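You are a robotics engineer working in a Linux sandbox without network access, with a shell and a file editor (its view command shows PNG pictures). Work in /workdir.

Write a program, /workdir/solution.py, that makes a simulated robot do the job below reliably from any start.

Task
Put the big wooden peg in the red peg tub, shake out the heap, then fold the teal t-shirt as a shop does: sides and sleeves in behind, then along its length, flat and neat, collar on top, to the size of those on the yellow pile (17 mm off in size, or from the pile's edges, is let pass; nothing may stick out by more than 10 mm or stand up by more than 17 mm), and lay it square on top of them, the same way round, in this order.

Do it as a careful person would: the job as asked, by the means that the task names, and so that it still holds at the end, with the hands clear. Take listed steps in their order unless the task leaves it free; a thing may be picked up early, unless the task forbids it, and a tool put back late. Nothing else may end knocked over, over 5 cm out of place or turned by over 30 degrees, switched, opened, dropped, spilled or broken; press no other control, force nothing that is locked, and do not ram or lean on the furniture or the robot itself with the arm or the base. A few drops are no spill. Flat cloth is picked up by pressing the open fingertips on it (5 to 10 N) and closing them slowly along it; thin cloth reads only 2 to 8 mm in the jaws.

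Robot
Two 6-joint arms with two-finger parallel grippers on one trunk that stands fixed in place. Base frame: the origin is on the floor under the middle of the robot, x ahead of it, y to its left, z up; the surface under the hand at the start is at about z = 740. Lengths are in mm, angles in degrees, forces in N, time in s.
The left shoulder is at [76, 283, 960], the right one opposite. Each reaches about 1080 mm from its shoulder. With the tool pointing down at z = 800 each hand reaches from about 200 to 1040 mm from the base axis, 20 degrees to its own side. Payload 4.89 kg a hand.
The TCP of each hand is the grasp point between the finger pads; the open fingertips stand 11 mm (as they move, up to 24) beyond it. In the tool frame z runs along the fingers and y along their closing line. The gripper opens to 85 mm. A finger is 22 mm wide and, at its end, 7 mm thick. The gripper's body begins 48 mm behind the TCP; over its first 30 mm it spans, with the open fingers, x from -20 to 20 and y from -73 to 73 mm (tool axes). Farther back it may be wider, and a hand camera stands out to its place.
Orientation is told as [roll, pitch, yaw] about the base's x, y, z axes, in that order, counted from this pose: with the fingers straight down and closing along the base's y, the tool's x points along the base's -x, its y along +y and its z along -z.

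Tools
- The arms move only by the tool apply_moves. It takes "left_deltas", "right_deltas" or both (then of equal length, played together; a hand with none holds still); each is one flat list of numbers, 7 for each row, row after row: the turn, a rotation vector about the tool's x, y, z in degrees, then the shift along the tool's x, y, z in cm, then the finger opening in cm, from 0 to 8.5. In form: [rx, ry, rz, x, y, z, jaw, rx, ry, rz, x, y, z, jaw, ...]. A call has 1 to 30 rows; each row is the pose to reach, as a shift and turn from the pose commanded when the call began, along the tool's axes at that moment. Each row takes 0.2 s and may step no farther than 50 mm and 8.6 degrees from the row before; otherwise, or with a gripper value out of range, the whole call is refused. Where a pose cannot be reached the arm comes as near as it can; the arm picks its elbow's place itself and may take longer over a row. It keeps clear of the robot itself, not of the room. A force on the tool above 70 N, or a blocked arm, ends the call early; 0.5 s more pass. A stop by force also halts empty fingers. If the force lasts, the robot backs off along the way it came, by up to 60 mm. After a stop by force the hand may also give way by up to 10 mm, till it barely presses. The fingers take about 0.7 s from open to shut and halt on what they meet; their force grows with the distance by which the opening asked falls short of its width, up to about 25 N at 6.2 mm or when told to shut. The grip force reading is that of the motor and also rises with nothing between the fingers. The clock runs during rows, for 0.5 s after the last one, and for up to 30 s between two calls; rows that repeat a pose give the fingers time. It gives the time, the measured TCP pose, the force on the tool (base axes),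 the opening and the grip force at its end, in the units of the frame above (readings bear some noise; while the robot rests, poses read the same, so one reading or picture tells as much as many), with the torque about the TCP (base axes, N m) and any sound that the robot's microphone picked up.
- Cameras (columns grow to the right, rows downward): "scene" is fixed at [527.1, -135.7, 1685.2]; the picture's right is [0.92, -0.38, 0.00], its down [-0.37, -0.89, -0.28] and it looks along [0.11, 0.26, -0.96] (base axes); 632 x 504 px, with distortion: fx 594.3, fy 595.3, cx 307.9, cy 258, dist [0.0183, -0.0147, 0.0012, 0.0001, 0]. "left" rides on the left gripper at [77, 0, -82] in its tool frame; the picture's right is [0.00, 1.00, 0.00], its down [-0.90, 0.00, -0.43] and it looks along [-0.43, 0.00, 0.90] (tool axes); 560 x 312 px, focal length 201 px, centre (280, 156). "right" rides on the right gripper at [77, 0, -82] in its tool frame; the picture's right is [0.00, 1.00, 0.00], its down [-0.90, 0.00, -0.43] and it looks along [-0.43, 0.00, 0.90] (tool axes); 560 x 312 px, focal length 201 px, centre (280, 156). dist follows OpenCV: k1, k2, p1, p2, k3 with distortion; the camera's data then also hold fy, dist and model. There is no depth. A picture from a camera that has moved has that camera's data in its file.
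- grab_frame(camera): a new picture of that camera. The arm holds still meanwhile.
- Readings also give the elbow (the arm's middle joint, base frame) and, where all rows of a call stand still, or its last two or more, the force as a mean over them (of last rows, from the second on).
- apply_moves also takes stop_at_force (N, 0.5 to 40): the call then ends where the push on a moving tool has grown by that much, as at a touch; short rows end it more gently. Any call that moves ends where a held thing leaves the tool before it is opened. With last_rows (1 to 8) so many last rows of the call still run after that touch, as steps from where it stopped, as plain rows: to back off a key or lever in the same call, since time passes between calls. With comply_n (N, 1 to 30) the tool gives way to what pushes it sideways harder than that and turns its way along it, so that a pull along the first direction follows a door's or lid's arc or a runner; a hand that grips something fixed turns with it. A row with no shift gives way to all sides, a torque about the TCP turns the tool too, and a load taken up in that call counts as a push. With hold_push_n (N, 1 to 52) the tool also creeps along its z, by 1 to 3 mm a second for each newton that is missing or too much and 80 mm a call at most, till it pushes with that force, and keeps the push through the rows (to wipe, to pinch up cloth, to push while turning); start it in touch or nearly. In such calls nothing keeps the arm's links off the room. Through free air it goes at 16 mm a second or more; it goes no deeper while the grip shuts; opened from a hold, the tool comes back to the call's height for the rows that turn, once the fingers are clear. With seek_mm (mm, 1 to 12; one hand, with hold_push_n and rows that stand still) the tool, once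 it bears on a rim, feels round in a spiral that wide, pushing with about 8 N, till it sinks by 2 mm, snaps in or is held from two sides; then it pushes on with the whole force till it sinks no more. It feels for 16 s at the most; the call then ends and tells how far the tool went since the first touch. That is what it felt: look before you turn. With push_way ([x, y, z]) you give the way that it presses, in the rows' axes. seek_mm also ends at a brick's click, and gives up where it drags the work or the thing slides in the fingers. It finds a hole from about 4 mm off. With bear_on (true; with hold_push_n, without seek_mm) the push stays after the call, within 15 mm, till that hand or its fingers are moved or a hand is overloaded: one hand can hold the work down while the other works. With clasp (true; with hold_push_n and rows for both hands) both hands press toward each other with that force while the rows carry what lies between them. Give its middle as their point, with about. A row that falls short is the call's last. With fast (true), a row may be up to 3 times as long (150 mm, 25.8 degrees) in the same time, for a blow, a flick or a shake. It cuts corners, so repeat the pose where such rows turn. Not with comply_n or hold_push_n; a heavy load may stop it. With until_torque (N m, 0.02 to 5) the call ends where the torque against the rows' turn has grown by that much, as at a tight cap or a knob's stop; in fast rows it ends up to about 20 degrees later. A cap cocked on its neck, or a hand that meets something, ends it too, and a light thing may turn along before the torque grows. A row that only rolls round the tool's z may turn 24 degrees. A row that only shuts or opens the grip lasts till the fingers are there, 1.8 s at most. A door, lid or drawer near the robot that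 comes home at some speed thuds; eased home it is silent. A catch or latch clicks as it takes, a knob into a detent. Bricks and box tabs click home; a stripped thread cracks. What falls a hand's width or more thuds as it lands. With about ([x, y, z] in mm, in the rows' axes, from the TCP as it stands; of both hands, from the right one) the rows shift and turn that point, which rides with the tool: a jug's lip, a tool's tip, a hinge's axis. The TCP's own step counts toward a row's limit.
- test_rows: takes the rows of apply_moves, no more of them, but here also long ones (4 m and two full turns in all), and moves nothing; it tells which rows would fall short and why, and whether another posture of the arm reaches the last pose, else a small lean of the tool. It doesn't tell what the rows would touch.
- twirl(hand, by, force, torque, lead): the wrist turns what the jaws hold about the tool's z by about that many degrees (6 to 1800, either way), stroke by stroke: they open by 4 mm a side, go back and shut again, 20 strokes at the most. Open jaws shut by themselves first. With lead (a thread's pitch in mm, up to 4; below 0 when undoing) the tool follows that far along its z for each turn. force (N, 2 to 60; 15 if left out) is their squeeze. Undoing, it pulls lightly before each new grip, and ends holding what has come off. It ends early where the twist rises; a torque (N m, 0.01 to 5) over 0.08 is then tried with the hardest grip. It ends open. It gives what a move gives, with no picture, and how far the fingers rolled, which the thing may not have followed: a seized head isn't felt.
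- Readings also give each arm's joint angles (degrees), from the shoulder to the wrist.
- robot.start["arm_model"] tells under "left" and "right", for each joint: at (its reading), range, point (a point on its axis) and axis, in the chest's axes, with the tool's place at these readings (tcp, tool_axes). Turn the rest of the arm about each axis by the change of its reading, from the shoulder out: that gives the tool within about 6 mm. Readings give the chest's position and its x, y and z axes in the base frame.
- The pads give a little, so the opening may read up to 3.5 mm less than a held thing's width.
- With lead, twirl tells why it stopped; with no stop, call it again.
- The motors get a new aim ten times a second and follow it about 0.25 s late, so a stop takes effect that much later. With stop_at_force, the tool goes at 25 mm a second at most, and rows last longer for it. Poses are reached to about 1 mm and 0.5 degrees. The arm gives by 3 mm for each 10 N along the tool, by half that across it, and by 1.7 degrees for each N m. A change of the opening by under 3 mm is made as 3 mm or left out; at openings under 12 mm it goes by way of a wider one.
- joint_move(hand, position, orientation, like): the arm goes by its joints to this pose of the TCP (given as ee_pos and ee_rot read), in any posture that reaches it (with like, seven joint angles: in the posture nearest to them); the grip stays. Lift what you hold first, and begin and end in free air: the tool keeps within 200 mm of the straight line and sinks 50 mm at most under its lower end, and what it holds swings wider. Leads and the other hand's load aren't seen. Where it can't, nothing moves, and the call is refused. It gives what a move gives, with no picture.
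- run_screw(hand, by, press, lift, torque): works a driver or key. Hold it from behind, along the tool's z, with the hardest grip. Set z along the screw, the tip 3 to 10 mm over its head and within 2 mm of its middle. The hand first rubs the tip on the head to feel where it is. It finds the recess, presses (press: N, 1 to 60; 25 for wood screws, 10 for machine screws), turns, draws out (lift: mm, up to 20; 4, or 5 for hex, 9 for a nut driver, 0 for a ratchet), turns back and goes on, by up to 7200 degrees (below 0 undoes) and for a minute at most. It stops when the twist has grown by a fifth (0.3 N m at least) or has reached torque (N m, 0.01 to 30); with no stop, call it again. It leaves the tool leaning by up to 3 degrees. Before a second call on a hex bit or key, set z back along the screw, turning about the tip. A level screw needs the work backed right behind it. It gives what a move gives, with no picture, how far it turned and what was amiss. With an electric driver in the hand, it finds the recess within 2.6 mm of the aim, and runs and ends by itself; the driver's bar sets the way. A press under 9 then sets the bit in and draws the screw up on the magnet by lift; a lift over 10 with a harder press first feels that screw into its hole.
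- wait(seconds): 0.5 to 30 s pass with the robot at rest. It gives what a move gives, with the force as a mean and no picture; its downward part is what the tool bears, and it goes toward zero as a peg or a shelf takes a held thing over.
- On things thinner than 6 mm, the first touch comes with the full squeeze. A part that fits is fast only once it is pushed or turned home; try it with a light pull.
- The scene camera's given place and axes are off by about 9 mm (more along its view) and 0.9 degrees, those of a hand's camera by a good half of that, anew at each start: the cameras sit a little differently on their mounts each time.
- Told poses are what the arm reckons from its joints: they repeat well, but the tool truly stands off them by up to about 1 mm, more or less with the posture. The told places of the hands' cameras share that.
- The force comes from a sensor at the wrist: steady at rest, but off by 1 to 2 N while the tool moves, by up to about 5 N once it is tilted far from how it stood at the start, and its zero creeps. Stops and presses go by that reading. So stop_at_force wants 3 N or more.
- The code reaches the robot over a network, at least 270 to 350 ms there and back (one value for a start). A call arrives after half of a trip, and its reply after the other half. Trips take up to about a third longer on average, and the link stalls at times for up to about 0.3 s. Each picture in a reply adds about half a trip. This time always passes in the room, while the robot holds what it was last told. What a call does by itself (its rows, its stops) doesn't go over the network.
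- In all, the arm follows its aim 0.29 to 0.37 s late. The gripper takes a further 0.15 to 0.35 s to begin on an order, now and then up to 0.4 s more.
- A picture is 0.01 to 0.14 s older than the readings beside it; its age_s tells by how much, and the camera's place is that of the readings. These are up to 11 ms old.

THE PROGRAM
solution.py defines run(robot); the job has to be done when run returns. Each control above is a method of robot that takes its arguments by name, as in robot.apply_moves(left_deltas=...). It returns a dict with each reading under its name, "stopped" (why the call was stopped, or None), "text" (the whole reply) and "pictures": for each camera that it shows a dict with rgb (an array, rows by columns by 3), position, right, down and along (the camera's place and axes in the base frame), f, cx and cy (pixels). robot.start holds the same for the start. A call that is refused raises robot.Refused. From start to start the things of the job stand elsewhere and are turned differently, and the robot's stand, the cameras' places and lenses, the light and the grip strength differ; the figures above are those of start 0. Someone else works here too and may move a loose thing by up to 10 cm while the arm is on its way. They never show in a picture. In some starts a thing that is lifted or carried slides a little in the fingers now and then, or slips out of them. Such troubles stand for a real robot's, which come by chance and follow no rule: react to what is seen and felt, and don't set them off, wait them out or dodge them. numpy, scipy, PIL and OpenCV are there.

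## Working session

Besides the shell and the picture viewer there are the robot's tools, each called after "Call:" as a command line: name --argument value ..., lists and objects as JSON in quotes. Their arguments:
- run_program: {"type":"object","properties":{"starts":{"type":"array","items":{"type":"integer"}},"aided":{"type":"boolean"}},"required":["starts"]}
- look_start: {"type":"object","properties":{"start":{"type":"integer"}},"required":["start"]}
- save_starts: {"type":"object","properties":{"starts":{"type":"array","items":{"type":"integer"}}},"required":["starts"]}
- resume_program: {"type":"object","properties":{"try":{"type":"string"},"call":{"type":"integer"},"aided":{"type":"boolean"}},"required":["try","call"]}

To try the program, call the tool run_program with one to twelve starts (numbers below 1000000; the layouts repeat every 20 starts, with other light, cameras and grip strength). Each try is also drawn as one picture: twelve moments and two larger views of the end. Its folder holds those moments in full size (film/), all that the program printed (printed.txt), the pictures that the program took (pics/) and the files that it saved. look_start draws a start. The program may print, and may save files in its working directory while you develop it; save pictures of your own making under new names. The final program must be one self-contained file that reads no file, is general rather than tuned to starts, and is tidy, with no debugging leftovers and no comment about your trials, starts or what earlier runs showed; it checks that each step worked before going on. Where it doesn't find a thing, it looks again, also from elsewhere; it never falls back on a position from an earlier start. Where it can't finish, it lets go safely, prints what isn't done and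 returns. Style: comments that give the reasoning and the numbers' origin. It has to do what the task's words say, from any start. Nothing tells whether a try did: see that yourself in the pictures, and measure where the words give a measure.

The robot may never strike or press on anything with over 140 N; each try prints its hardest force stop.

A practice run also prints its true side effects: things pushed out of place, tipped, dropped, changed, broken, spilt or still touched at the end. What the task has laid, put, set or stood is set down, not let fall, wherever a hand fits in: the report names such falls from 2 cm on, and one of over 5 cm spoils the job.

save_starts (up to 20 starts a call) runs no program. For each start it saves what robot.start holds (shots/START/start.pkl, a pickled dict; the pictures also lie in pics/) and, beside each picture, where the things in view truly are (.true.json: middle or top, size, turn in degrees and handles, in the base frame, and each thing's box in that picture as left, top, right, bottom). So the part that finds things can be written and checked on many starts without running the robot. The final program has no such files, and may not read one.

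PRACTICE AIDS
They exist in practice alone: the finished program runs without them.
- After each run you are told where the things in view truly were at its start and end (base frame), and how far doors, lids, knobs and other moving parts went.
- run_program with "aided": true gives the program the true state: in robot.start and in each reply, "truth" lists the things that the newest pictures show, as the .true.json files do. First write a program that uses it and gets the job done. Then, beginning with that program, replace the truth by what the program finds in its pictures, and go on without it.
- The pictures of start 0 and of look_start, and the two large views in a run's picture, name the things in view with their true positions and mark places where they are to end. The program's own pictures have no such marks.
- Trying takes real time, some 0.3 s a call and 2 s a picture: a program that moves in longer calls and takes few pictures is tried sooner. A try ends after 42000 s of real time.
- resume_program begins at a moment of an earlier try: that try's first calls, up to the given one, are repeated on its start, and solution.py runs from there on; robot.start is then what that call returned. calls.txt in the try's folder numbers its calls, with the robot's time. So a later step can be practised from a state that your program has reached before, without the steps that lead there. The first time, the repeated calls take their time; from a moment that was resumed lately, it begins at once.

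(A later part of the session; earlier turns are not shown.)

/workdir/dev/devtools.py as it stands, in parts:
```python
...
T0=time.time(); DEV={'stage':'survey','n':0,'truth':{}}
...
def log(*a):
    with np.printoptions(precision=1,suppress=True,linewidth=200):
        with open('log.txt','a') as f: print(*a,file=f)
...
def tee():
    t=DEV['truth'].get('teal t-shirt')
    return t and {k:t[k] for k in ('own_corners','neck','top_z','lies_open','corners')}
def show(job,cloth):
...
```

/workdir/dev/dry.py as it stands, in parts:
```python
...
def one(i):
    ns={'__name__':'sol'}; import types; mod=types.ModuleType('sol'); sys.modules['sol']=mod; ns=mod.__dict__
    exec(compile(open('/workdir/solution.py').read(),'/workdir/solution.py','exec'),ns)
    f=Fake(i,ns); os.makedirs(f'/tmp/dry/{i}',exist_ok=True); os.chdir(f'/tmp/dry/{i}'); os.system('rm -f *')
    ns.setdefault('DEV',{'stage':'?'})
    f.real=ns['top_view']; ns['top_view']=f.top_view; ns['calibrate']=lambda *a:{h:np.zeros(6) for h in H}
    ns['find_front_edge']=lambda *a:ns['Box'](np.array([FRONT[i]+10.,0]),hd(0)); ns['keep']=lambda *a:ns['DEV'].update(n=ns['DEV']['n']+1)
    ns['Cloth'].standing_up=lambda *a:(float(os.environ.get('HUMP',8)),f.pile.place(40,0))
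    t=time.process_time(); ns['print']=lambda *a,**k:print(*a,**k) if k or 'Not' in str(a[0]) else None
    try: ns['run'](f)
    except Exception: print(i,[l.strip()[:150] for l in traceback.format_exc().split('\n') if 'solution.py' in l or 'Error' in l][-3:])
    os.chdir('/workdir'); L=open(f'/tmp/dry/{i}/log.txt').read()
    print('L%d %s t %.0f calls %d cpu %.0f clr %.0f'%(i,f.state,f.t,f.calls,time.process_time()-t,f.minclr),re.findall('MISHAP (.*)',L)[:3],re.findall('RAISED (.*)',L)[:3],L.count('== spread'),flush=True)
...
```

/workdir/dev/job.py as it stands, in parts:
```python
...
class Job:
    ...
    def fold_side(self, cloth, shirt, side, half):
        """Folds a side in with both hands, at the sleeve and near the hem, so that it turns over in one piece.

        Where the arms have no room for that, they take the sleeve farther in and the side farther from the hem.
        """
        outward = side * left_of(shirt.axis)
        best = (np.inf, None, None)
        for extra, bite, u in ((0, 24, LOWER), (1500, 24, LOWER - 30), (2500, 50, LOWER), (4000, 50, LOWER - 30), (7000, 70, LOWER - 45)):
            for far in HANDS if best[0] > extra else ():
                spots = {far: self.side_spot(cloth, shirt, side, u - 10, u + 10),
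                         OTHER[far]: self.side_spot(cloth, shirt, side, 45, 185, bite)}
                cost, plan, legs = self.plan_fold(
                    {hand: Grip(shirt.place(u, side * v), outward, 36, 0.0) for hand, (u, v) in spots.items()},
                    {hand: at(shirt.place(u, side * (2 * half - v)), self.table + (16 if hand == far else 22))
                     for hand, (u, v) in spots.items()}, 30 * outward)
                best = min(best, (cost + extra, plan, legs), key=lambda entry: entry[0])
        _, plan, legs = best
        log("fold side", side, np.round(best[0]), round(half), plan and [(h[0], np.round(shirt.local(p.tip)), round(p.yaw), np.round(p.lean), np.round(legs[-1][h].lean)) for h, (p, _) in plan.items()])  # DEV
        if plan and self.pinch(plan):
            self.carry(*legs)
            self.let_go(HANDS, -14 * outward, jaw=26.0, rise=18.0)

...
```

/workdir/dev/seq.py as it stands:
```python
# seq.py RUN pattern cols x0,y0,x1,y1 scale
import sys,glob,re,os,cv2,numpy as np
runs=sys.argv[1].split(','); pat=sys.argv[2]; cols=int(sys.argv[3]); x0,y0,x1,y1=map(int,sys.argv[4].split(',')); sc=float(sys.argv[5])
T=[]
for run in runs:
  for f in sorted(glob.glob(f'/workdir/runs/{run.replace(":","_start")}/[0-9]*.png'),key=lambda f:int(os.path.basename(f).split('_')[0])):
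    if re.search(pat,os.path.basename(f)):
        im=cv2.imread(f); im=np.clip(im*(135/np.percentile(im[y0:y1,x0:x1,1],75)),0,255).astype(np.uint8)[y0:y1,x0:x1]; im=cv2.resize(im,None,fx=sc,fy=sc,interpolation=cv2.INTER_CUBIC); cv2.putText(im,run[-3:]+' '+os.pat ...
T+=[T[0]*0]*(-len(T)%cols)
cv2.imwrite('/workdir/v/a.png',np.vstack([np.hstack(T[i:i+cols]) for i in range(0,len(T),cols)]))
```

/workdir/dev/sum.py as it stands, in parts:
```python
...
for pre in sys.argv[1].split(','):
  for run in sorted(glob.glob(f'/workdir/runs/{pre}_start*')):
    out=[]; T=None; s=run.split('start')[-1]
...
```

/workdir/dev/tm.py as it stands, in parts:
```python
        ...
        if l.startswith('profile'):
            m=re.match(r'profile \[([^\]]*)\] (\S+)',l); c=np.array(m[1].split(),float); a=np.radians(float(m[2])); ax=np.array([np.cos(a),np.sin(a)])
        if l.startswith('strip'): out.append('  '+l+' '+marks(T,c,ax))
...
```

View /workdir/v/b.png

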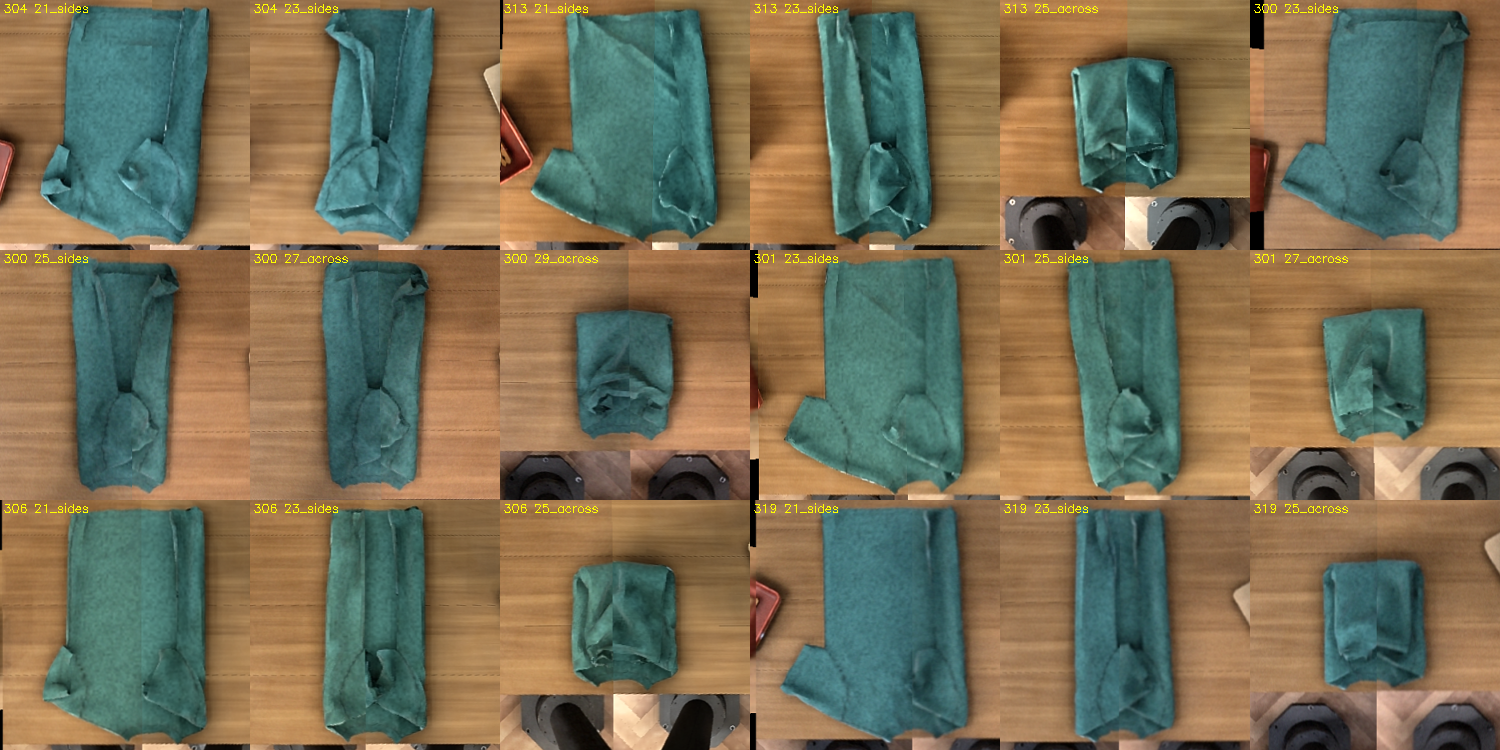

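View /workdir/v/a.png

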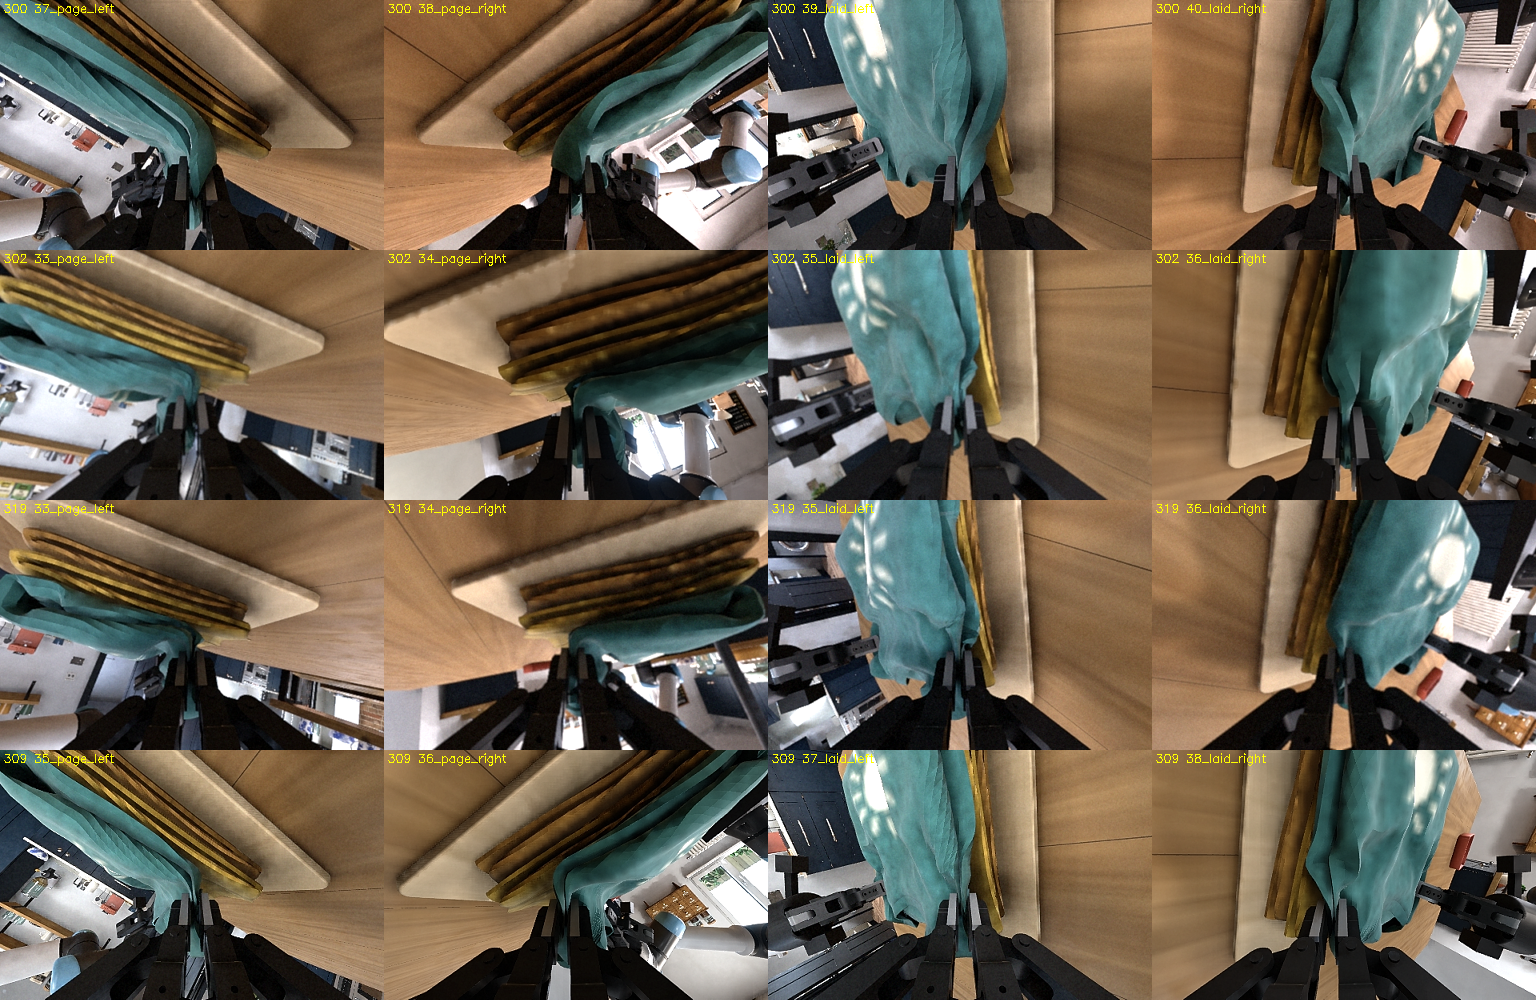

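```bash
cd /workdir && cat > dev/fs.py <<'E'
# fs.py PRE: side-fold plans and where the hem corners ended
import sys,glob,re,numpy as np
for pre in sys.argv[1].split(','):
  for run in sorted(glob.glob(f'/workdir/runs/{pre}_start*')):
    L=open(run+'/log.txt').read().split('\n'); plans=[]; T=None
    for l in L:
        if l.startswith('look') and '{' in l: T=eval(l[l.index('{'):])
        if l.startswith('flat?'): plans=[]; T0=T
        if l.startswith('fold side') and '[' in l:
            P=eval(l[l.index('['):].replace('array','')); far=max(P,key=lambda p:p[1][0]); near=min(P,key=lambda p:p[1][0])
            plans.append('c%5d %s u%3d y%3d l%3d,%3d>%3d,%3d nv%3d'%(float(l.split()[3]),far[0],far[1][0],far[2],*far[3],*far[4],abs(near[1][1])))
        if l.startswith('profile'):
            m=re.match(r'profile \[([^\]]*)\] (\S+)',l); c=np.array(m[1].split(),float); a=np.radians(float(m[2])); ax=np.array([np.cos(a),np.sin(a)]); prof=l
            if len(plans)==2:
                f=lambda p:(round((np.array(p[:2])-c)@ax),round((np.array(p[:2])-c)@[-ax[1],ax[0]]),round(p[2]-740))
                h=sorted(map(f,T['own_corners'][:2]),key=lambda p:p[1])
                print(run[-3:],'R',plans[0],'%-14s'%str(h[0]).replace(' ',''),'| L',plans[1],str(h[1]).replace(' ','')); plans=[]
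E
python3 dev/fs.py 019,020,021,022
```

```text
241 R c  697 l u385 y -1 l 20,  0>  0,-31 nv237 (414,-50,28)   | L c 1400 l u385 y -1 l  4,  0>  9, 25 nv235 (427,47,21)
242 R c    3 l u385 y  3 l  0,  0>  2,-31 nv199 (415,-47,31)   | L c   84 l u385 y  3 l -4,  0> -2, 31 nv239 (429,30,27)
243 R c  422 l u385 y  3 l 20,  1>  0,-32 nv244 (431,-34,17)   | L c  258 r u385 y  3 l 12,  1> -3, 36 nv239 (420,83,22)
244 R c 1056 l u385 y  3 l 24,  1>  7,-35 nv243 (416,-42,7)    | L c 1168 l u385 y  3 l  4,  0>  8, 23 nv238 (424,65,4)
245 R c  538 l u385 y -1 l 12,  0>  2,-33 nv240 (424,-31,17)   | L c 3098 l u355 y -1 l  0,  0>  0, 31 nv244 (419,38,11)
247 R c  681 l u385 y  0 l 24,  0>  0,-38 nv239 (400,-66,37)   | L c  744 l u385 y  0 l  4,  0>  9, 21 nv237 (416,38,16)
249 R c 1938 l u388 y 13 l -4, -1>  3,-33 nv244 (407,-9,15)    | L c  273 l u385 y  3 l -4,  0> -2, 29 nv241 (425,54,20)
250 R c   45 l u385 y  3 l  0,  0> -1,-30 nv207 (418,-31,19)   | L c 1459 l u385 y  3 l  0,  0> -1, 31 nv237 (432,34,22)
251 R c 2836 l u385 y  0 l  0,  0>  1,-31 nv215 (415,-33,11)   | L c 1118 r u382 y 10 l 28,  5>  0, 29 nv238 (415,60,25)
253 R c    0 r u385 y  1 l  0,  0>  0,-30 nv191 (417,-30,13)   | L c  405 r u385 y  1 l  0,  0> -4, 32 nv246 (419,27,22)
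254 R c 2998 l u385 y  3 l  0,  0> -1,-31 nv212 (428,-45,22)   | L c   81 l u385 y  3 l -4,  0> -2, 30 nv202 (431,41,16)
256 R c  248 l u385 y  2 l  0,  0>  1,-29 nv241 (416,-29,15)   | L c  400 l u385 y  2 l  0,  0> -1, 30 nv240 (421,35,16)
261 R c  162 l u385 y  1 l 12,  0>  1,-31 nv188 (422,-34,19)   | L c 1633 r u382 y 11 l 35,  7> -1, 35 nv238 (418,77,38)
262 R c   11 l u385 y -2 l  0,  0>  0,-29 nv183 (423,-41,20)   | L c  401 l u385 y -2 l  0,  0>  1, 29 nv232 (422,35,28)
264 R c  888 l u385 y -2 l 24, -1>  2,-37 nv240 (424,-57,14)   | L c 2853 l u355 y -2 l  4,  0>  6, 26 nv239 (416,53,8)
265 R c  917 l u385 y  2 l 24,  1>  4,-35 nv198 (424,-49,17)   | L c 1934 l u385 y  2 l  8,  0> 10, 18 nv244 (421,31,18)
266 R c    2 l u385 y  0 l  0,  0>  0,-29 nv198 (441,-32,18)   | L c    0 r u385 y  0 l  0,  0>  0, 30 nv242 (444,13,16)
267 R c  684 l u385 y -1 l 24, -1> -1,-34 nv240 (422,-39,10)   | L c 1044 r u385 y -1 l 28, -1>  1, 30 nv209 (403,68,30)
269 R c  799 l u385 y  2 l  0,  0>  1,-29 nv242 (426,-43,11)   | L c  404 l u385 y  2 l  0,  0>  0, 29 nv241 (418,37,16)
270 R c    0 l u385 y  3 l  0,  0>  2,-30 nv183 (422,-30,17)   | L c  275 l u385 y  3 l -4,  0> -2, 31 nv241 (424,18,16)
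271 R c 2541 l u385 y  2 l  0,  0>  0,-30 nv214 (426,-27,12)   | L c 2661 l u385 y  2 l -4,  0> -2, 30 nv211 (419,58,13)
274 R c  845 r u385 y  2 l-12,  0>  9,-21 nv185 (420,-31,14)   | L c  259 l u385 y  2 l  0,  0> -2, 30 nv238 (424,41,19)
276 R c  220 l u385 y  2 l  0,  0>  1,-32 nv242 (424,-23,15)   | L c  162 l u385 y  2 l -4,  0> -2, 29 nv208 (426,32,12)
280 R c 1781 r u385 y  1 l 12,  0> 13,-18 nv240 (418,-40,27)   | L c 3831 r u382 y 11 l 27,  5>  4, 33 nv212 (415,59,11)
280 R c 1214 r u385 y  0 l 12,  0> 12,-18 nv211 (430,-38,16)   | L c 3804 l u385 y  0 l  8,  0> 20, 10 nv235 (422,29,16)
283 R c  289 l u385 y  2 l 16,  1>  1,-29 nv242 (412,-64,31)   | L c  104 l u385 y  2 l -4,  0>  2, 27 nv239 (424,49,18)
285 R c  581 l u385 y  1 l 12,  0>  0,-33 nv234 (433,-65,21)   | L c 2826 l u355 y  1 l  0,  0> -1, 31 nv237 (424,42,29)
285 R c  378 l u385 y  5 l 16,  1>  5,-31 nv205 (430,-49,17)   | L c 1089 l u385 y  5 l  4,  0>  2, 25 nv231 (433,41,20)
286 R c    2 l u385 y  0 l  0,  0>  0,-29 nv199 (426,-33,19)   | L c    0 r u385 y  0 l  0,  0>  0, 30 nv244 (429,31,24)
288 R c    0 l u385 y -1 l  0,  0>  0,-30 nv197 (417,-43,20)   | L c   35 l u385 y -1 l -4,  0>  0, 31 nv207 (423,16,14)
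292 R c  877 r u385 y -1 l  0,  0>  0,-30 nv240 (413,-38,23)   | L c  557 l u385 y -1 l  0,  0>  0, 30 nv238 (417,36,10)
292 R c    3 r u385 y  7 l  0,  0>  2,-30 nv170 (415,-67,6)    | L c    4 l u385 y  7 l  0,  0> -4, 31 nv189 (435,32,17)
293 R c    1 r u385 y  1 l  0,  0>  0,-30 nv191 (424,-56,16)   | L c    3 l u385 y  1 l  0,  0>  0, 29 nv192 (422,25,20)
295 R c  515 l u385 y  2 l 20,  1>  4,-33 nv242 (401,-54,31)   | L c 1818 r u385 y  2 l 36,  1>  3, 33 nv235 (418,63,12)
297 R c  349 l u385 y -1 l  0,  0> -1,-30 nv239 (406,-38,43)   | L c  577 l u385 y -1 l  0,  0>  1, 30 nv242 (425,49,22)
298 R c    2 l u385 y  5 l  0,  0>  2,-31 nv156 (414,-56,27)   | L c  578 l u385 y  5 l  0,  0> -3, 29 nv218 (420,31,15)
298 R c   15 l u385 y  2 l  0,  0>  2,-31 nv171 (413,-58,28)   | L c  400 l u385 y  2 l  0,  0> -1, 30 nv191 (429,38,9)
299 R c  779 l u385 y  3 l 24,  1>  5,-37 nv238 (423,-55,18)   | L c 2332 l u355 y  3 l  0,  0>  2, 24 nv241 (422,37,14)
299 R c  739 r u385 y -5 l  4,  0> 16,-10 nv177 (424,-61,10)   | L c 1031 l u385 y -5 l 12, -1> 13, 17 nv160 (414,42,7)
300 R c 3392 r u355 y -1 l  0,  0>  7,-23 nv236 (378,-97,32)   | L c 2849 l u385 y -1 l 16,  0> 22, 11 nv239 (419,59,17)
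301 R c  296 l u385 y  4 l 12,  1>  2,-31 nv242 (423,-56,14)   | L c 1919 l u355 y  4 l -4,  0> -3, 31 nv233 (431,53,20)
302 R c    0 l u385 y  4 l  0,  0>  2,-30 nv200 (424,-36,18)   | L c   66 l u385 y  4 l  0,  0> -2, 29 nv238 (426,25,20)
304 R c  728 l u385 y -3 l 20, -1> -2,-38 nv239 (427,-59,20)   | L c 5828 r u346 y 27 l 35, 18>  2, 34 nv199 (378,84,26)
305 R c  462 l u385 y  2 l 12,  0> -1,-32 nv236 (420,-42,17)   | L c 2526 l u355 y  2 l  0,  0>  0, 30 nv247 (422,12,22)
306 R c    1 l u385 y -1 l  0,  0>  0,-30 nv197 (426,-36,23)   | L c    1 l u385 y -1 l  0,  0>  0, 30 nv200 (425,28,17)
308 R c  232 r u385 y  0 l  0,  0>  7,-24 nv240 (429,-35,21)   | L c 2663 l u385 y  0 l -4,  0>  0, 31 nv216 (422,38,18)
309 R c  226 l u385 y  2 l  0,  0>  0,-31 nv244 (410,-35,37)   | L c  402 l u385 y  2 l  0,  0> -2, 30 nv240 (423,38,9)
313 R c   18 r u385 y  5 l  0,  0>  2,-30 nv191 (407,-37,14)   | L c    1 l u385 y  5 l  0,  0> -2, 30 nv237 (421,34,35)
316 R c  146 l u385 y  4 l  0,  0>  0,-31 nv241 (409,-56,42)   | L c  273 l u385 y  4 l -4,  0> -2, 30 nv239 (422,45,16)
318 R c   59 l u385 y  1 l  0,  0>  0,-29 nv190 (429,-44,20)   | L c 1602 l u385 y  1 l  0,  0>  0, 30 nv248 (425,34,21)
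319 R c 1372 l u385 y  1 l 28,  1>  2,-31 nv191 (411,-48,26)   | L c 3400 r u352 y 11 l 35,  7>  3, 32 nv238 (415,32,36)
```

```bash
cd /workdir && python3 dev/seq.py 022:313,022:316,022:309 'pinch' 4 100,40,460,312 1.05; grep -E '^profile|^fold side' runs/022_start300/log.txt | cut -c1-220; for s in 300 309 313 301 305 319; do sed -n '/^== across/,/^packet/p' runs/022_start$s/log.txt | grep pinched | grep -o 'gap [0-9.]*' | tr '\n' ' '; echo; done
```

```text
fold side -1.0 3392.0 95 [('r', array([ 355., -153.]), -1, array([0., 0.]), array([  7., -23.])), ('l', array([ 111., -236.]), -21, array([22., -9.]), array([  0., -31.]))]
profile [556.7 -46.7] -1.0 ends [428, 429, 426] [177, 239, 246, 237, 218, 165, 164, 164, 164, 163, 162, 161, 156] [82, 83, 83, 83, 83, 84, 85, 85, 87, 89, 89, 97, 96]
fold side 1.0 2849.0 99 [('l', array([385., 152.]), -1, array([16., -0.]), array([22., 11.])), ('r', array([108., 239.]), 19, array([23.,  8.]), array([ 0., 29.]))]
profile [559.  -43.3] -1.0 ends [433, 425, 424] [79, 81, 83, 84, 85, 87, 87, 89, 92, 95, 96, 97, 97] [83, 83, 83, 84, 85, 86, 87, 88, 89, 91, 91, 99, 98]
profile [558.9 -44.5] -0.6 ends [234, 240, 234] [82, 85, 86, 87, 86, 88, 89] [83, 90, 93, 92, 91, 88, 90]
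gap 1.9 gap 5.9 gap 6.8 gap 5.9 
gap 2.4 gap 1.2 gap 5.2 gap 4.4 
gap 3.0 gap 3.4 
gap 2.4 gap 3.2 
gap 5.2 gap 4.4 
gap 5.1 gap 3.5 
```

View /workdir/v/a.png

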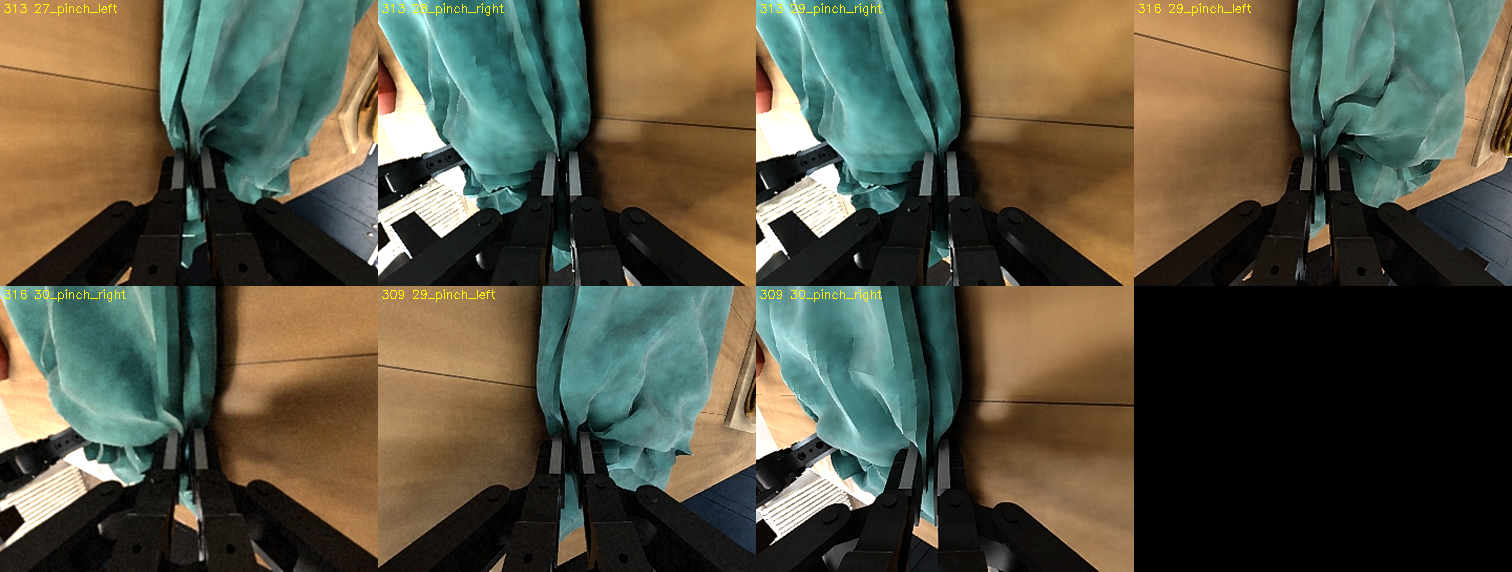

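```bash
cd /workdir; ls dev; wc -l dev/*.py; cp dev/job.py dev/job_022.txt; cat dev/build.sh; cat dev/devtools.py; cat dev/variant.py
```

```text
a.py
asheet.py
base.py
build.sh
camera.py
cloth.py
col.py
core.py
devtools.py
dry.py
dry5.py
dry6.py
e1.py
e2.py
e3.py
e5.py
e6.py
e7.py
fake.py
find.py
fs.py
hh.py
hm.py
hp.py
hs.py
job.py
job_015.txt
job_016.txt
job_017.txt
job_018.txt
job_019.txt
job_020.txt
job_021.txt
known.py
last.py
lg.sh
lib0.py
maps.py
montage.py
ms.py
off.py
pk.py
seq.py
sf.py
sheet.py
sl.py
sum.py
t_bias.py
t_cal.py
t_cloth.py
t_col.py
t_find.py
t_heap.py
t_ik.py
t_peg.py
t_plan.py
t_reach.py
t_room.py
t_st.py
t_sun.py
t_tub.py
t_two.py
tm.py
tr.py
variant.py
vd.py
vs.py
    22 dev/a.py
     6 dev/asheet.py
   107 dev/base.py
   158 dev/camera.py
   153 dev/cloth.py
    18 dev/col.py
   338 dev/core.py
    68 dev/devtools.py
   126 dev/dry.py
    15 dev/dry5.py
    17 dev/dry6.py
    27 dev/e1.py
    51 dev/e2.py
    54 dev/e3.py
   136 dev/e5.py
   166 dev/e6.py
    34 dev/e7.py
    34 dev/fake.py
   163 dev/find.py
    17 dev/fs.py
    29 dev/hh.py
    31 dev/hm.py
    13 dev/hp.py
    25 dev/hs.py
   852 dev/job.py
     3 dev/known.py
    16 dev/last.py
    52 dev/lib0.py
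    19 dev/maps.py
    22 dev/montage.py
    11 dev/ms.py
    31 dev/off.py
    15 dev/pk.py
    10 dev/seq.py
     9 dev/sf.py
     3 dev/sheet.py
    17 dev/sl.py
    22 dev/sum.py
    13 dev/t_bias.py
     9 dev/t_cal.py
    21 dev/t_cloth.py
    10 dev/t_col.py
    25 dev/t_find.py
    14 dev/t_heap.py
    17 dev/t_ik.py
    11 dev/t_peg.py
    32 dev/t_plan.py
    15 dev/t_reach.py
    20 dev/t_room.py
     7 dev/t_st.py
    16 dev/t_sun.py
    22 dev/t_tub.py
    13 dev/t_two.py
    18 dev/tm.py
    18 dev/tr.py
     6 dev/variant.py
    30 dev/vd.py
    27 dev/vs.py
  3234 total
#!/bin/bash
cd /workdir; cat dev/core.py dev/camera.py dev/find.py dev/cloth.py dev/job.py dev/devtools.py dev/variant.py > solution.py


import time, json
T0=time.time(); DEV={'stage':'survey','n':0,'truth':{}}
ROUNDS,FOLDINGS,LOWER,CROSS_IN,BITE,DIP=6,1,385,-10,39,4
PHI,HOLD,LEAN,DRAG,HEM_SLACK=75,18,52,25,14
PAGE,STROKE,FORWARD,HUMP=0.72,10,0.5,7
PUSH,CLEAR,TILT,ROOMY=8,0.5,30,38
def log(*a):
    with np.printoptions(precision=1,suppress=True,linewidth=200):
        with open('log.txt','a') as f: print(*a,file=f)
def say(job,tag):
    a=job.arms; r=a.reply
    log('   ',tag,'t',r['t'],'w%.0f'%(time.time()-T0),*[f"| {h[0]} {np.round(a.pose[h].tip).astype(int).tolist()} y{a.pose[h].yaw:.0f} l{np.round(a.pose[h].lean).astype(int).tolist()} F{r[h+'_wrist_force']} gap {r[h+'_finger_gap']}" for h in HANDS],'clr %.0f'%arm_clearance(a.pose))
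def stage(job,name):
    DEV['stage']=name; log('==',name,job.arms.reply['t'])
def keep(job,hand,data):
    DEV['n']+=1; name='%02d_%s_%s'%(DEV['n'],DEV['stage'],hand)
    cv2.imwrite(name+'.png',data['rgb'][:,:,::-1])
    d={k:(v.tolist() if hasattr(v,'tolist') else v) for k,v in data.items() if k!='rgb'}
    d.update(mount=job.mount.get(hand,np.zeros(6)).tolist(),jaw=job.arms.gap(hand) if hand in HANDS else 0,tee=DEV['truth'].get('teal t-shirt'))
    json.dump(d,open(name+'.json','w'))
def tee():
    t=DEV['truth'].get('teal t-shirt')
    return t and {k:t[k] for k in ('own_corners','neck','top_z','lies_open','corners')}
def show(job,cloth):
    cv2.imwrite('map%02d_%s.png'%(DEV['n'],DEV['stage']),np.clip(cloth.rgb[::-1,::-1,::-1]*1.15,0,255).astype(np.uint8))
    log('look',DEV['n'],'area',cloth.area,cloth.area and cloth.whole,tee())
def profile(cloth,shirt):
    L=cloth.end(shirt,0)
    log('profile',shirt.centre,round(bearing(shirt.axis),1),'ends',[round(cloth.end(shirt,v)) for v in (60,0,-60)],*[[round(cloth.edge(shirt,s,u-15,u+15)[1]) for u in range(45,int(L),30)] for s in (1,-1)])
def peek(job,tag):
    DEV['stage']=tag
    for h in HANDS: job.picture(h)
def feel(job,hand,outward,tag,pic=False):
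    a=job.arms; r=a.reply; p=a.measured(hand,a.pose[hand]).but(jaw=a.gap(hand)); h=inner_tip(p,outward)[2]+13*(max(p.jaw-12,0)/73)**2-job.table
    tilt=-p.lean@outward; F=a.force(hand); T=vec(*r[hand+'_wrist_torque'])*1000-np.cross(p.tip-p.tcp,F)
    log('     ',hand[0],tag,'gap',p.jaw,'tilt %.0f in %.1f out %.1f'%(tilt,h,h-(p.jaw+7)*math.sin(math.radians(tilt))),'Fz %.1f Fout %.1f'%(F[2],F[:2]@outward),'arm %.0f'%(T[:2]@left_of(outward)/max(F[2],1)),r['stopped'] or '')
    if pic: old=DEV['stage']; DEV['stage']='pinch'; job.picture(hand); DEV['stage']=old
def force_mishap(job,where):
    if DEV.get('force')==where: DEV['force']=None; raise Mishap('forced at '+where)
def force_slip(job,stage,above,hand):
    carry=job.carry
    def slipping(*legs,**k):
        if DEV['stage'] in stage and job.arms.pose[hand].tip[2]>job.table+above and k.get('stop_at_force') and DEV.get('slips',0)==0:
            DEV['seen']=DEV.get('seen',0)+1
            if DEV['seen']==DEV.get('nth',1):
                DEV['slips']=1; job.arms.move({hand:job.arms.pose[hand].but(jaw=30.)}); job.arms.move({hand:job.arms.pose[hand].shifted(0,SIDE[hand]*50,30)}); raise Mishap('forced slip')
        return carry(*legs,**k)
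    job.carry=slipping
def verdict(job,cloth,tag):
    show(job,cloth); p=job.pile
    if not cloth.area: return
    q=p.local(cloth.points); back=replace(p,axis=-p.axis)
    res=dict(far=[round(cloth.end(p,v)) for v in (52,0,-52)],near=[round(cloth.end(back,v)) for v in (-60,0,60)],left=[round(cloth.edge(p,1,u-15,u+15)[1]) for u in range(-90,91,30)],right=[round(cloth.edge(p,-1,u-15,u+15)[1]) for u in range(-90,91,30)],top=(tee() or {}).get('top_z'))
    log(tag,res); pass
    return res
PILES=[[703,-410],[683,-363],[555,-330],[557,-484],[785,-275],[725,-249],[536,-334],[673,-409],[634,-281],[676,-263],[638,-216],[581,-279],[575,-373],[610,-442],[630,-255],[722,-347],[637,-271],[673,-226],[690,-202],[755,-327]]
def layout(job): return int(np.argmin(np.linalg.norm(np.array(PILES)-job.pile.centre,axis=1)))
def begin(job):
    r=job.robot; grab=r.grab_frame
    class Spy:
        start,Refused=r.start,r.Refused
        def grab_frame(s,**k):
            out=grab(**k); DEV['truth']={t['name']:t for t in out.get('truth') or []}; return out
    job.robot=Spy()
    survey=job.survey; job.survey=lambda:(survey(),variant(job))
def variant(job): pass
def variant(job):
    global CROSS_IN,PAGE
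    n=layout(job)
    CROSS_IN=(-9,-13)[n%2]
    PAGE=(0.72,0.62)[n//2%2]
    log('layout',n,'CROSS_IN,PAGE',CROSS_IN,PAGE)
```

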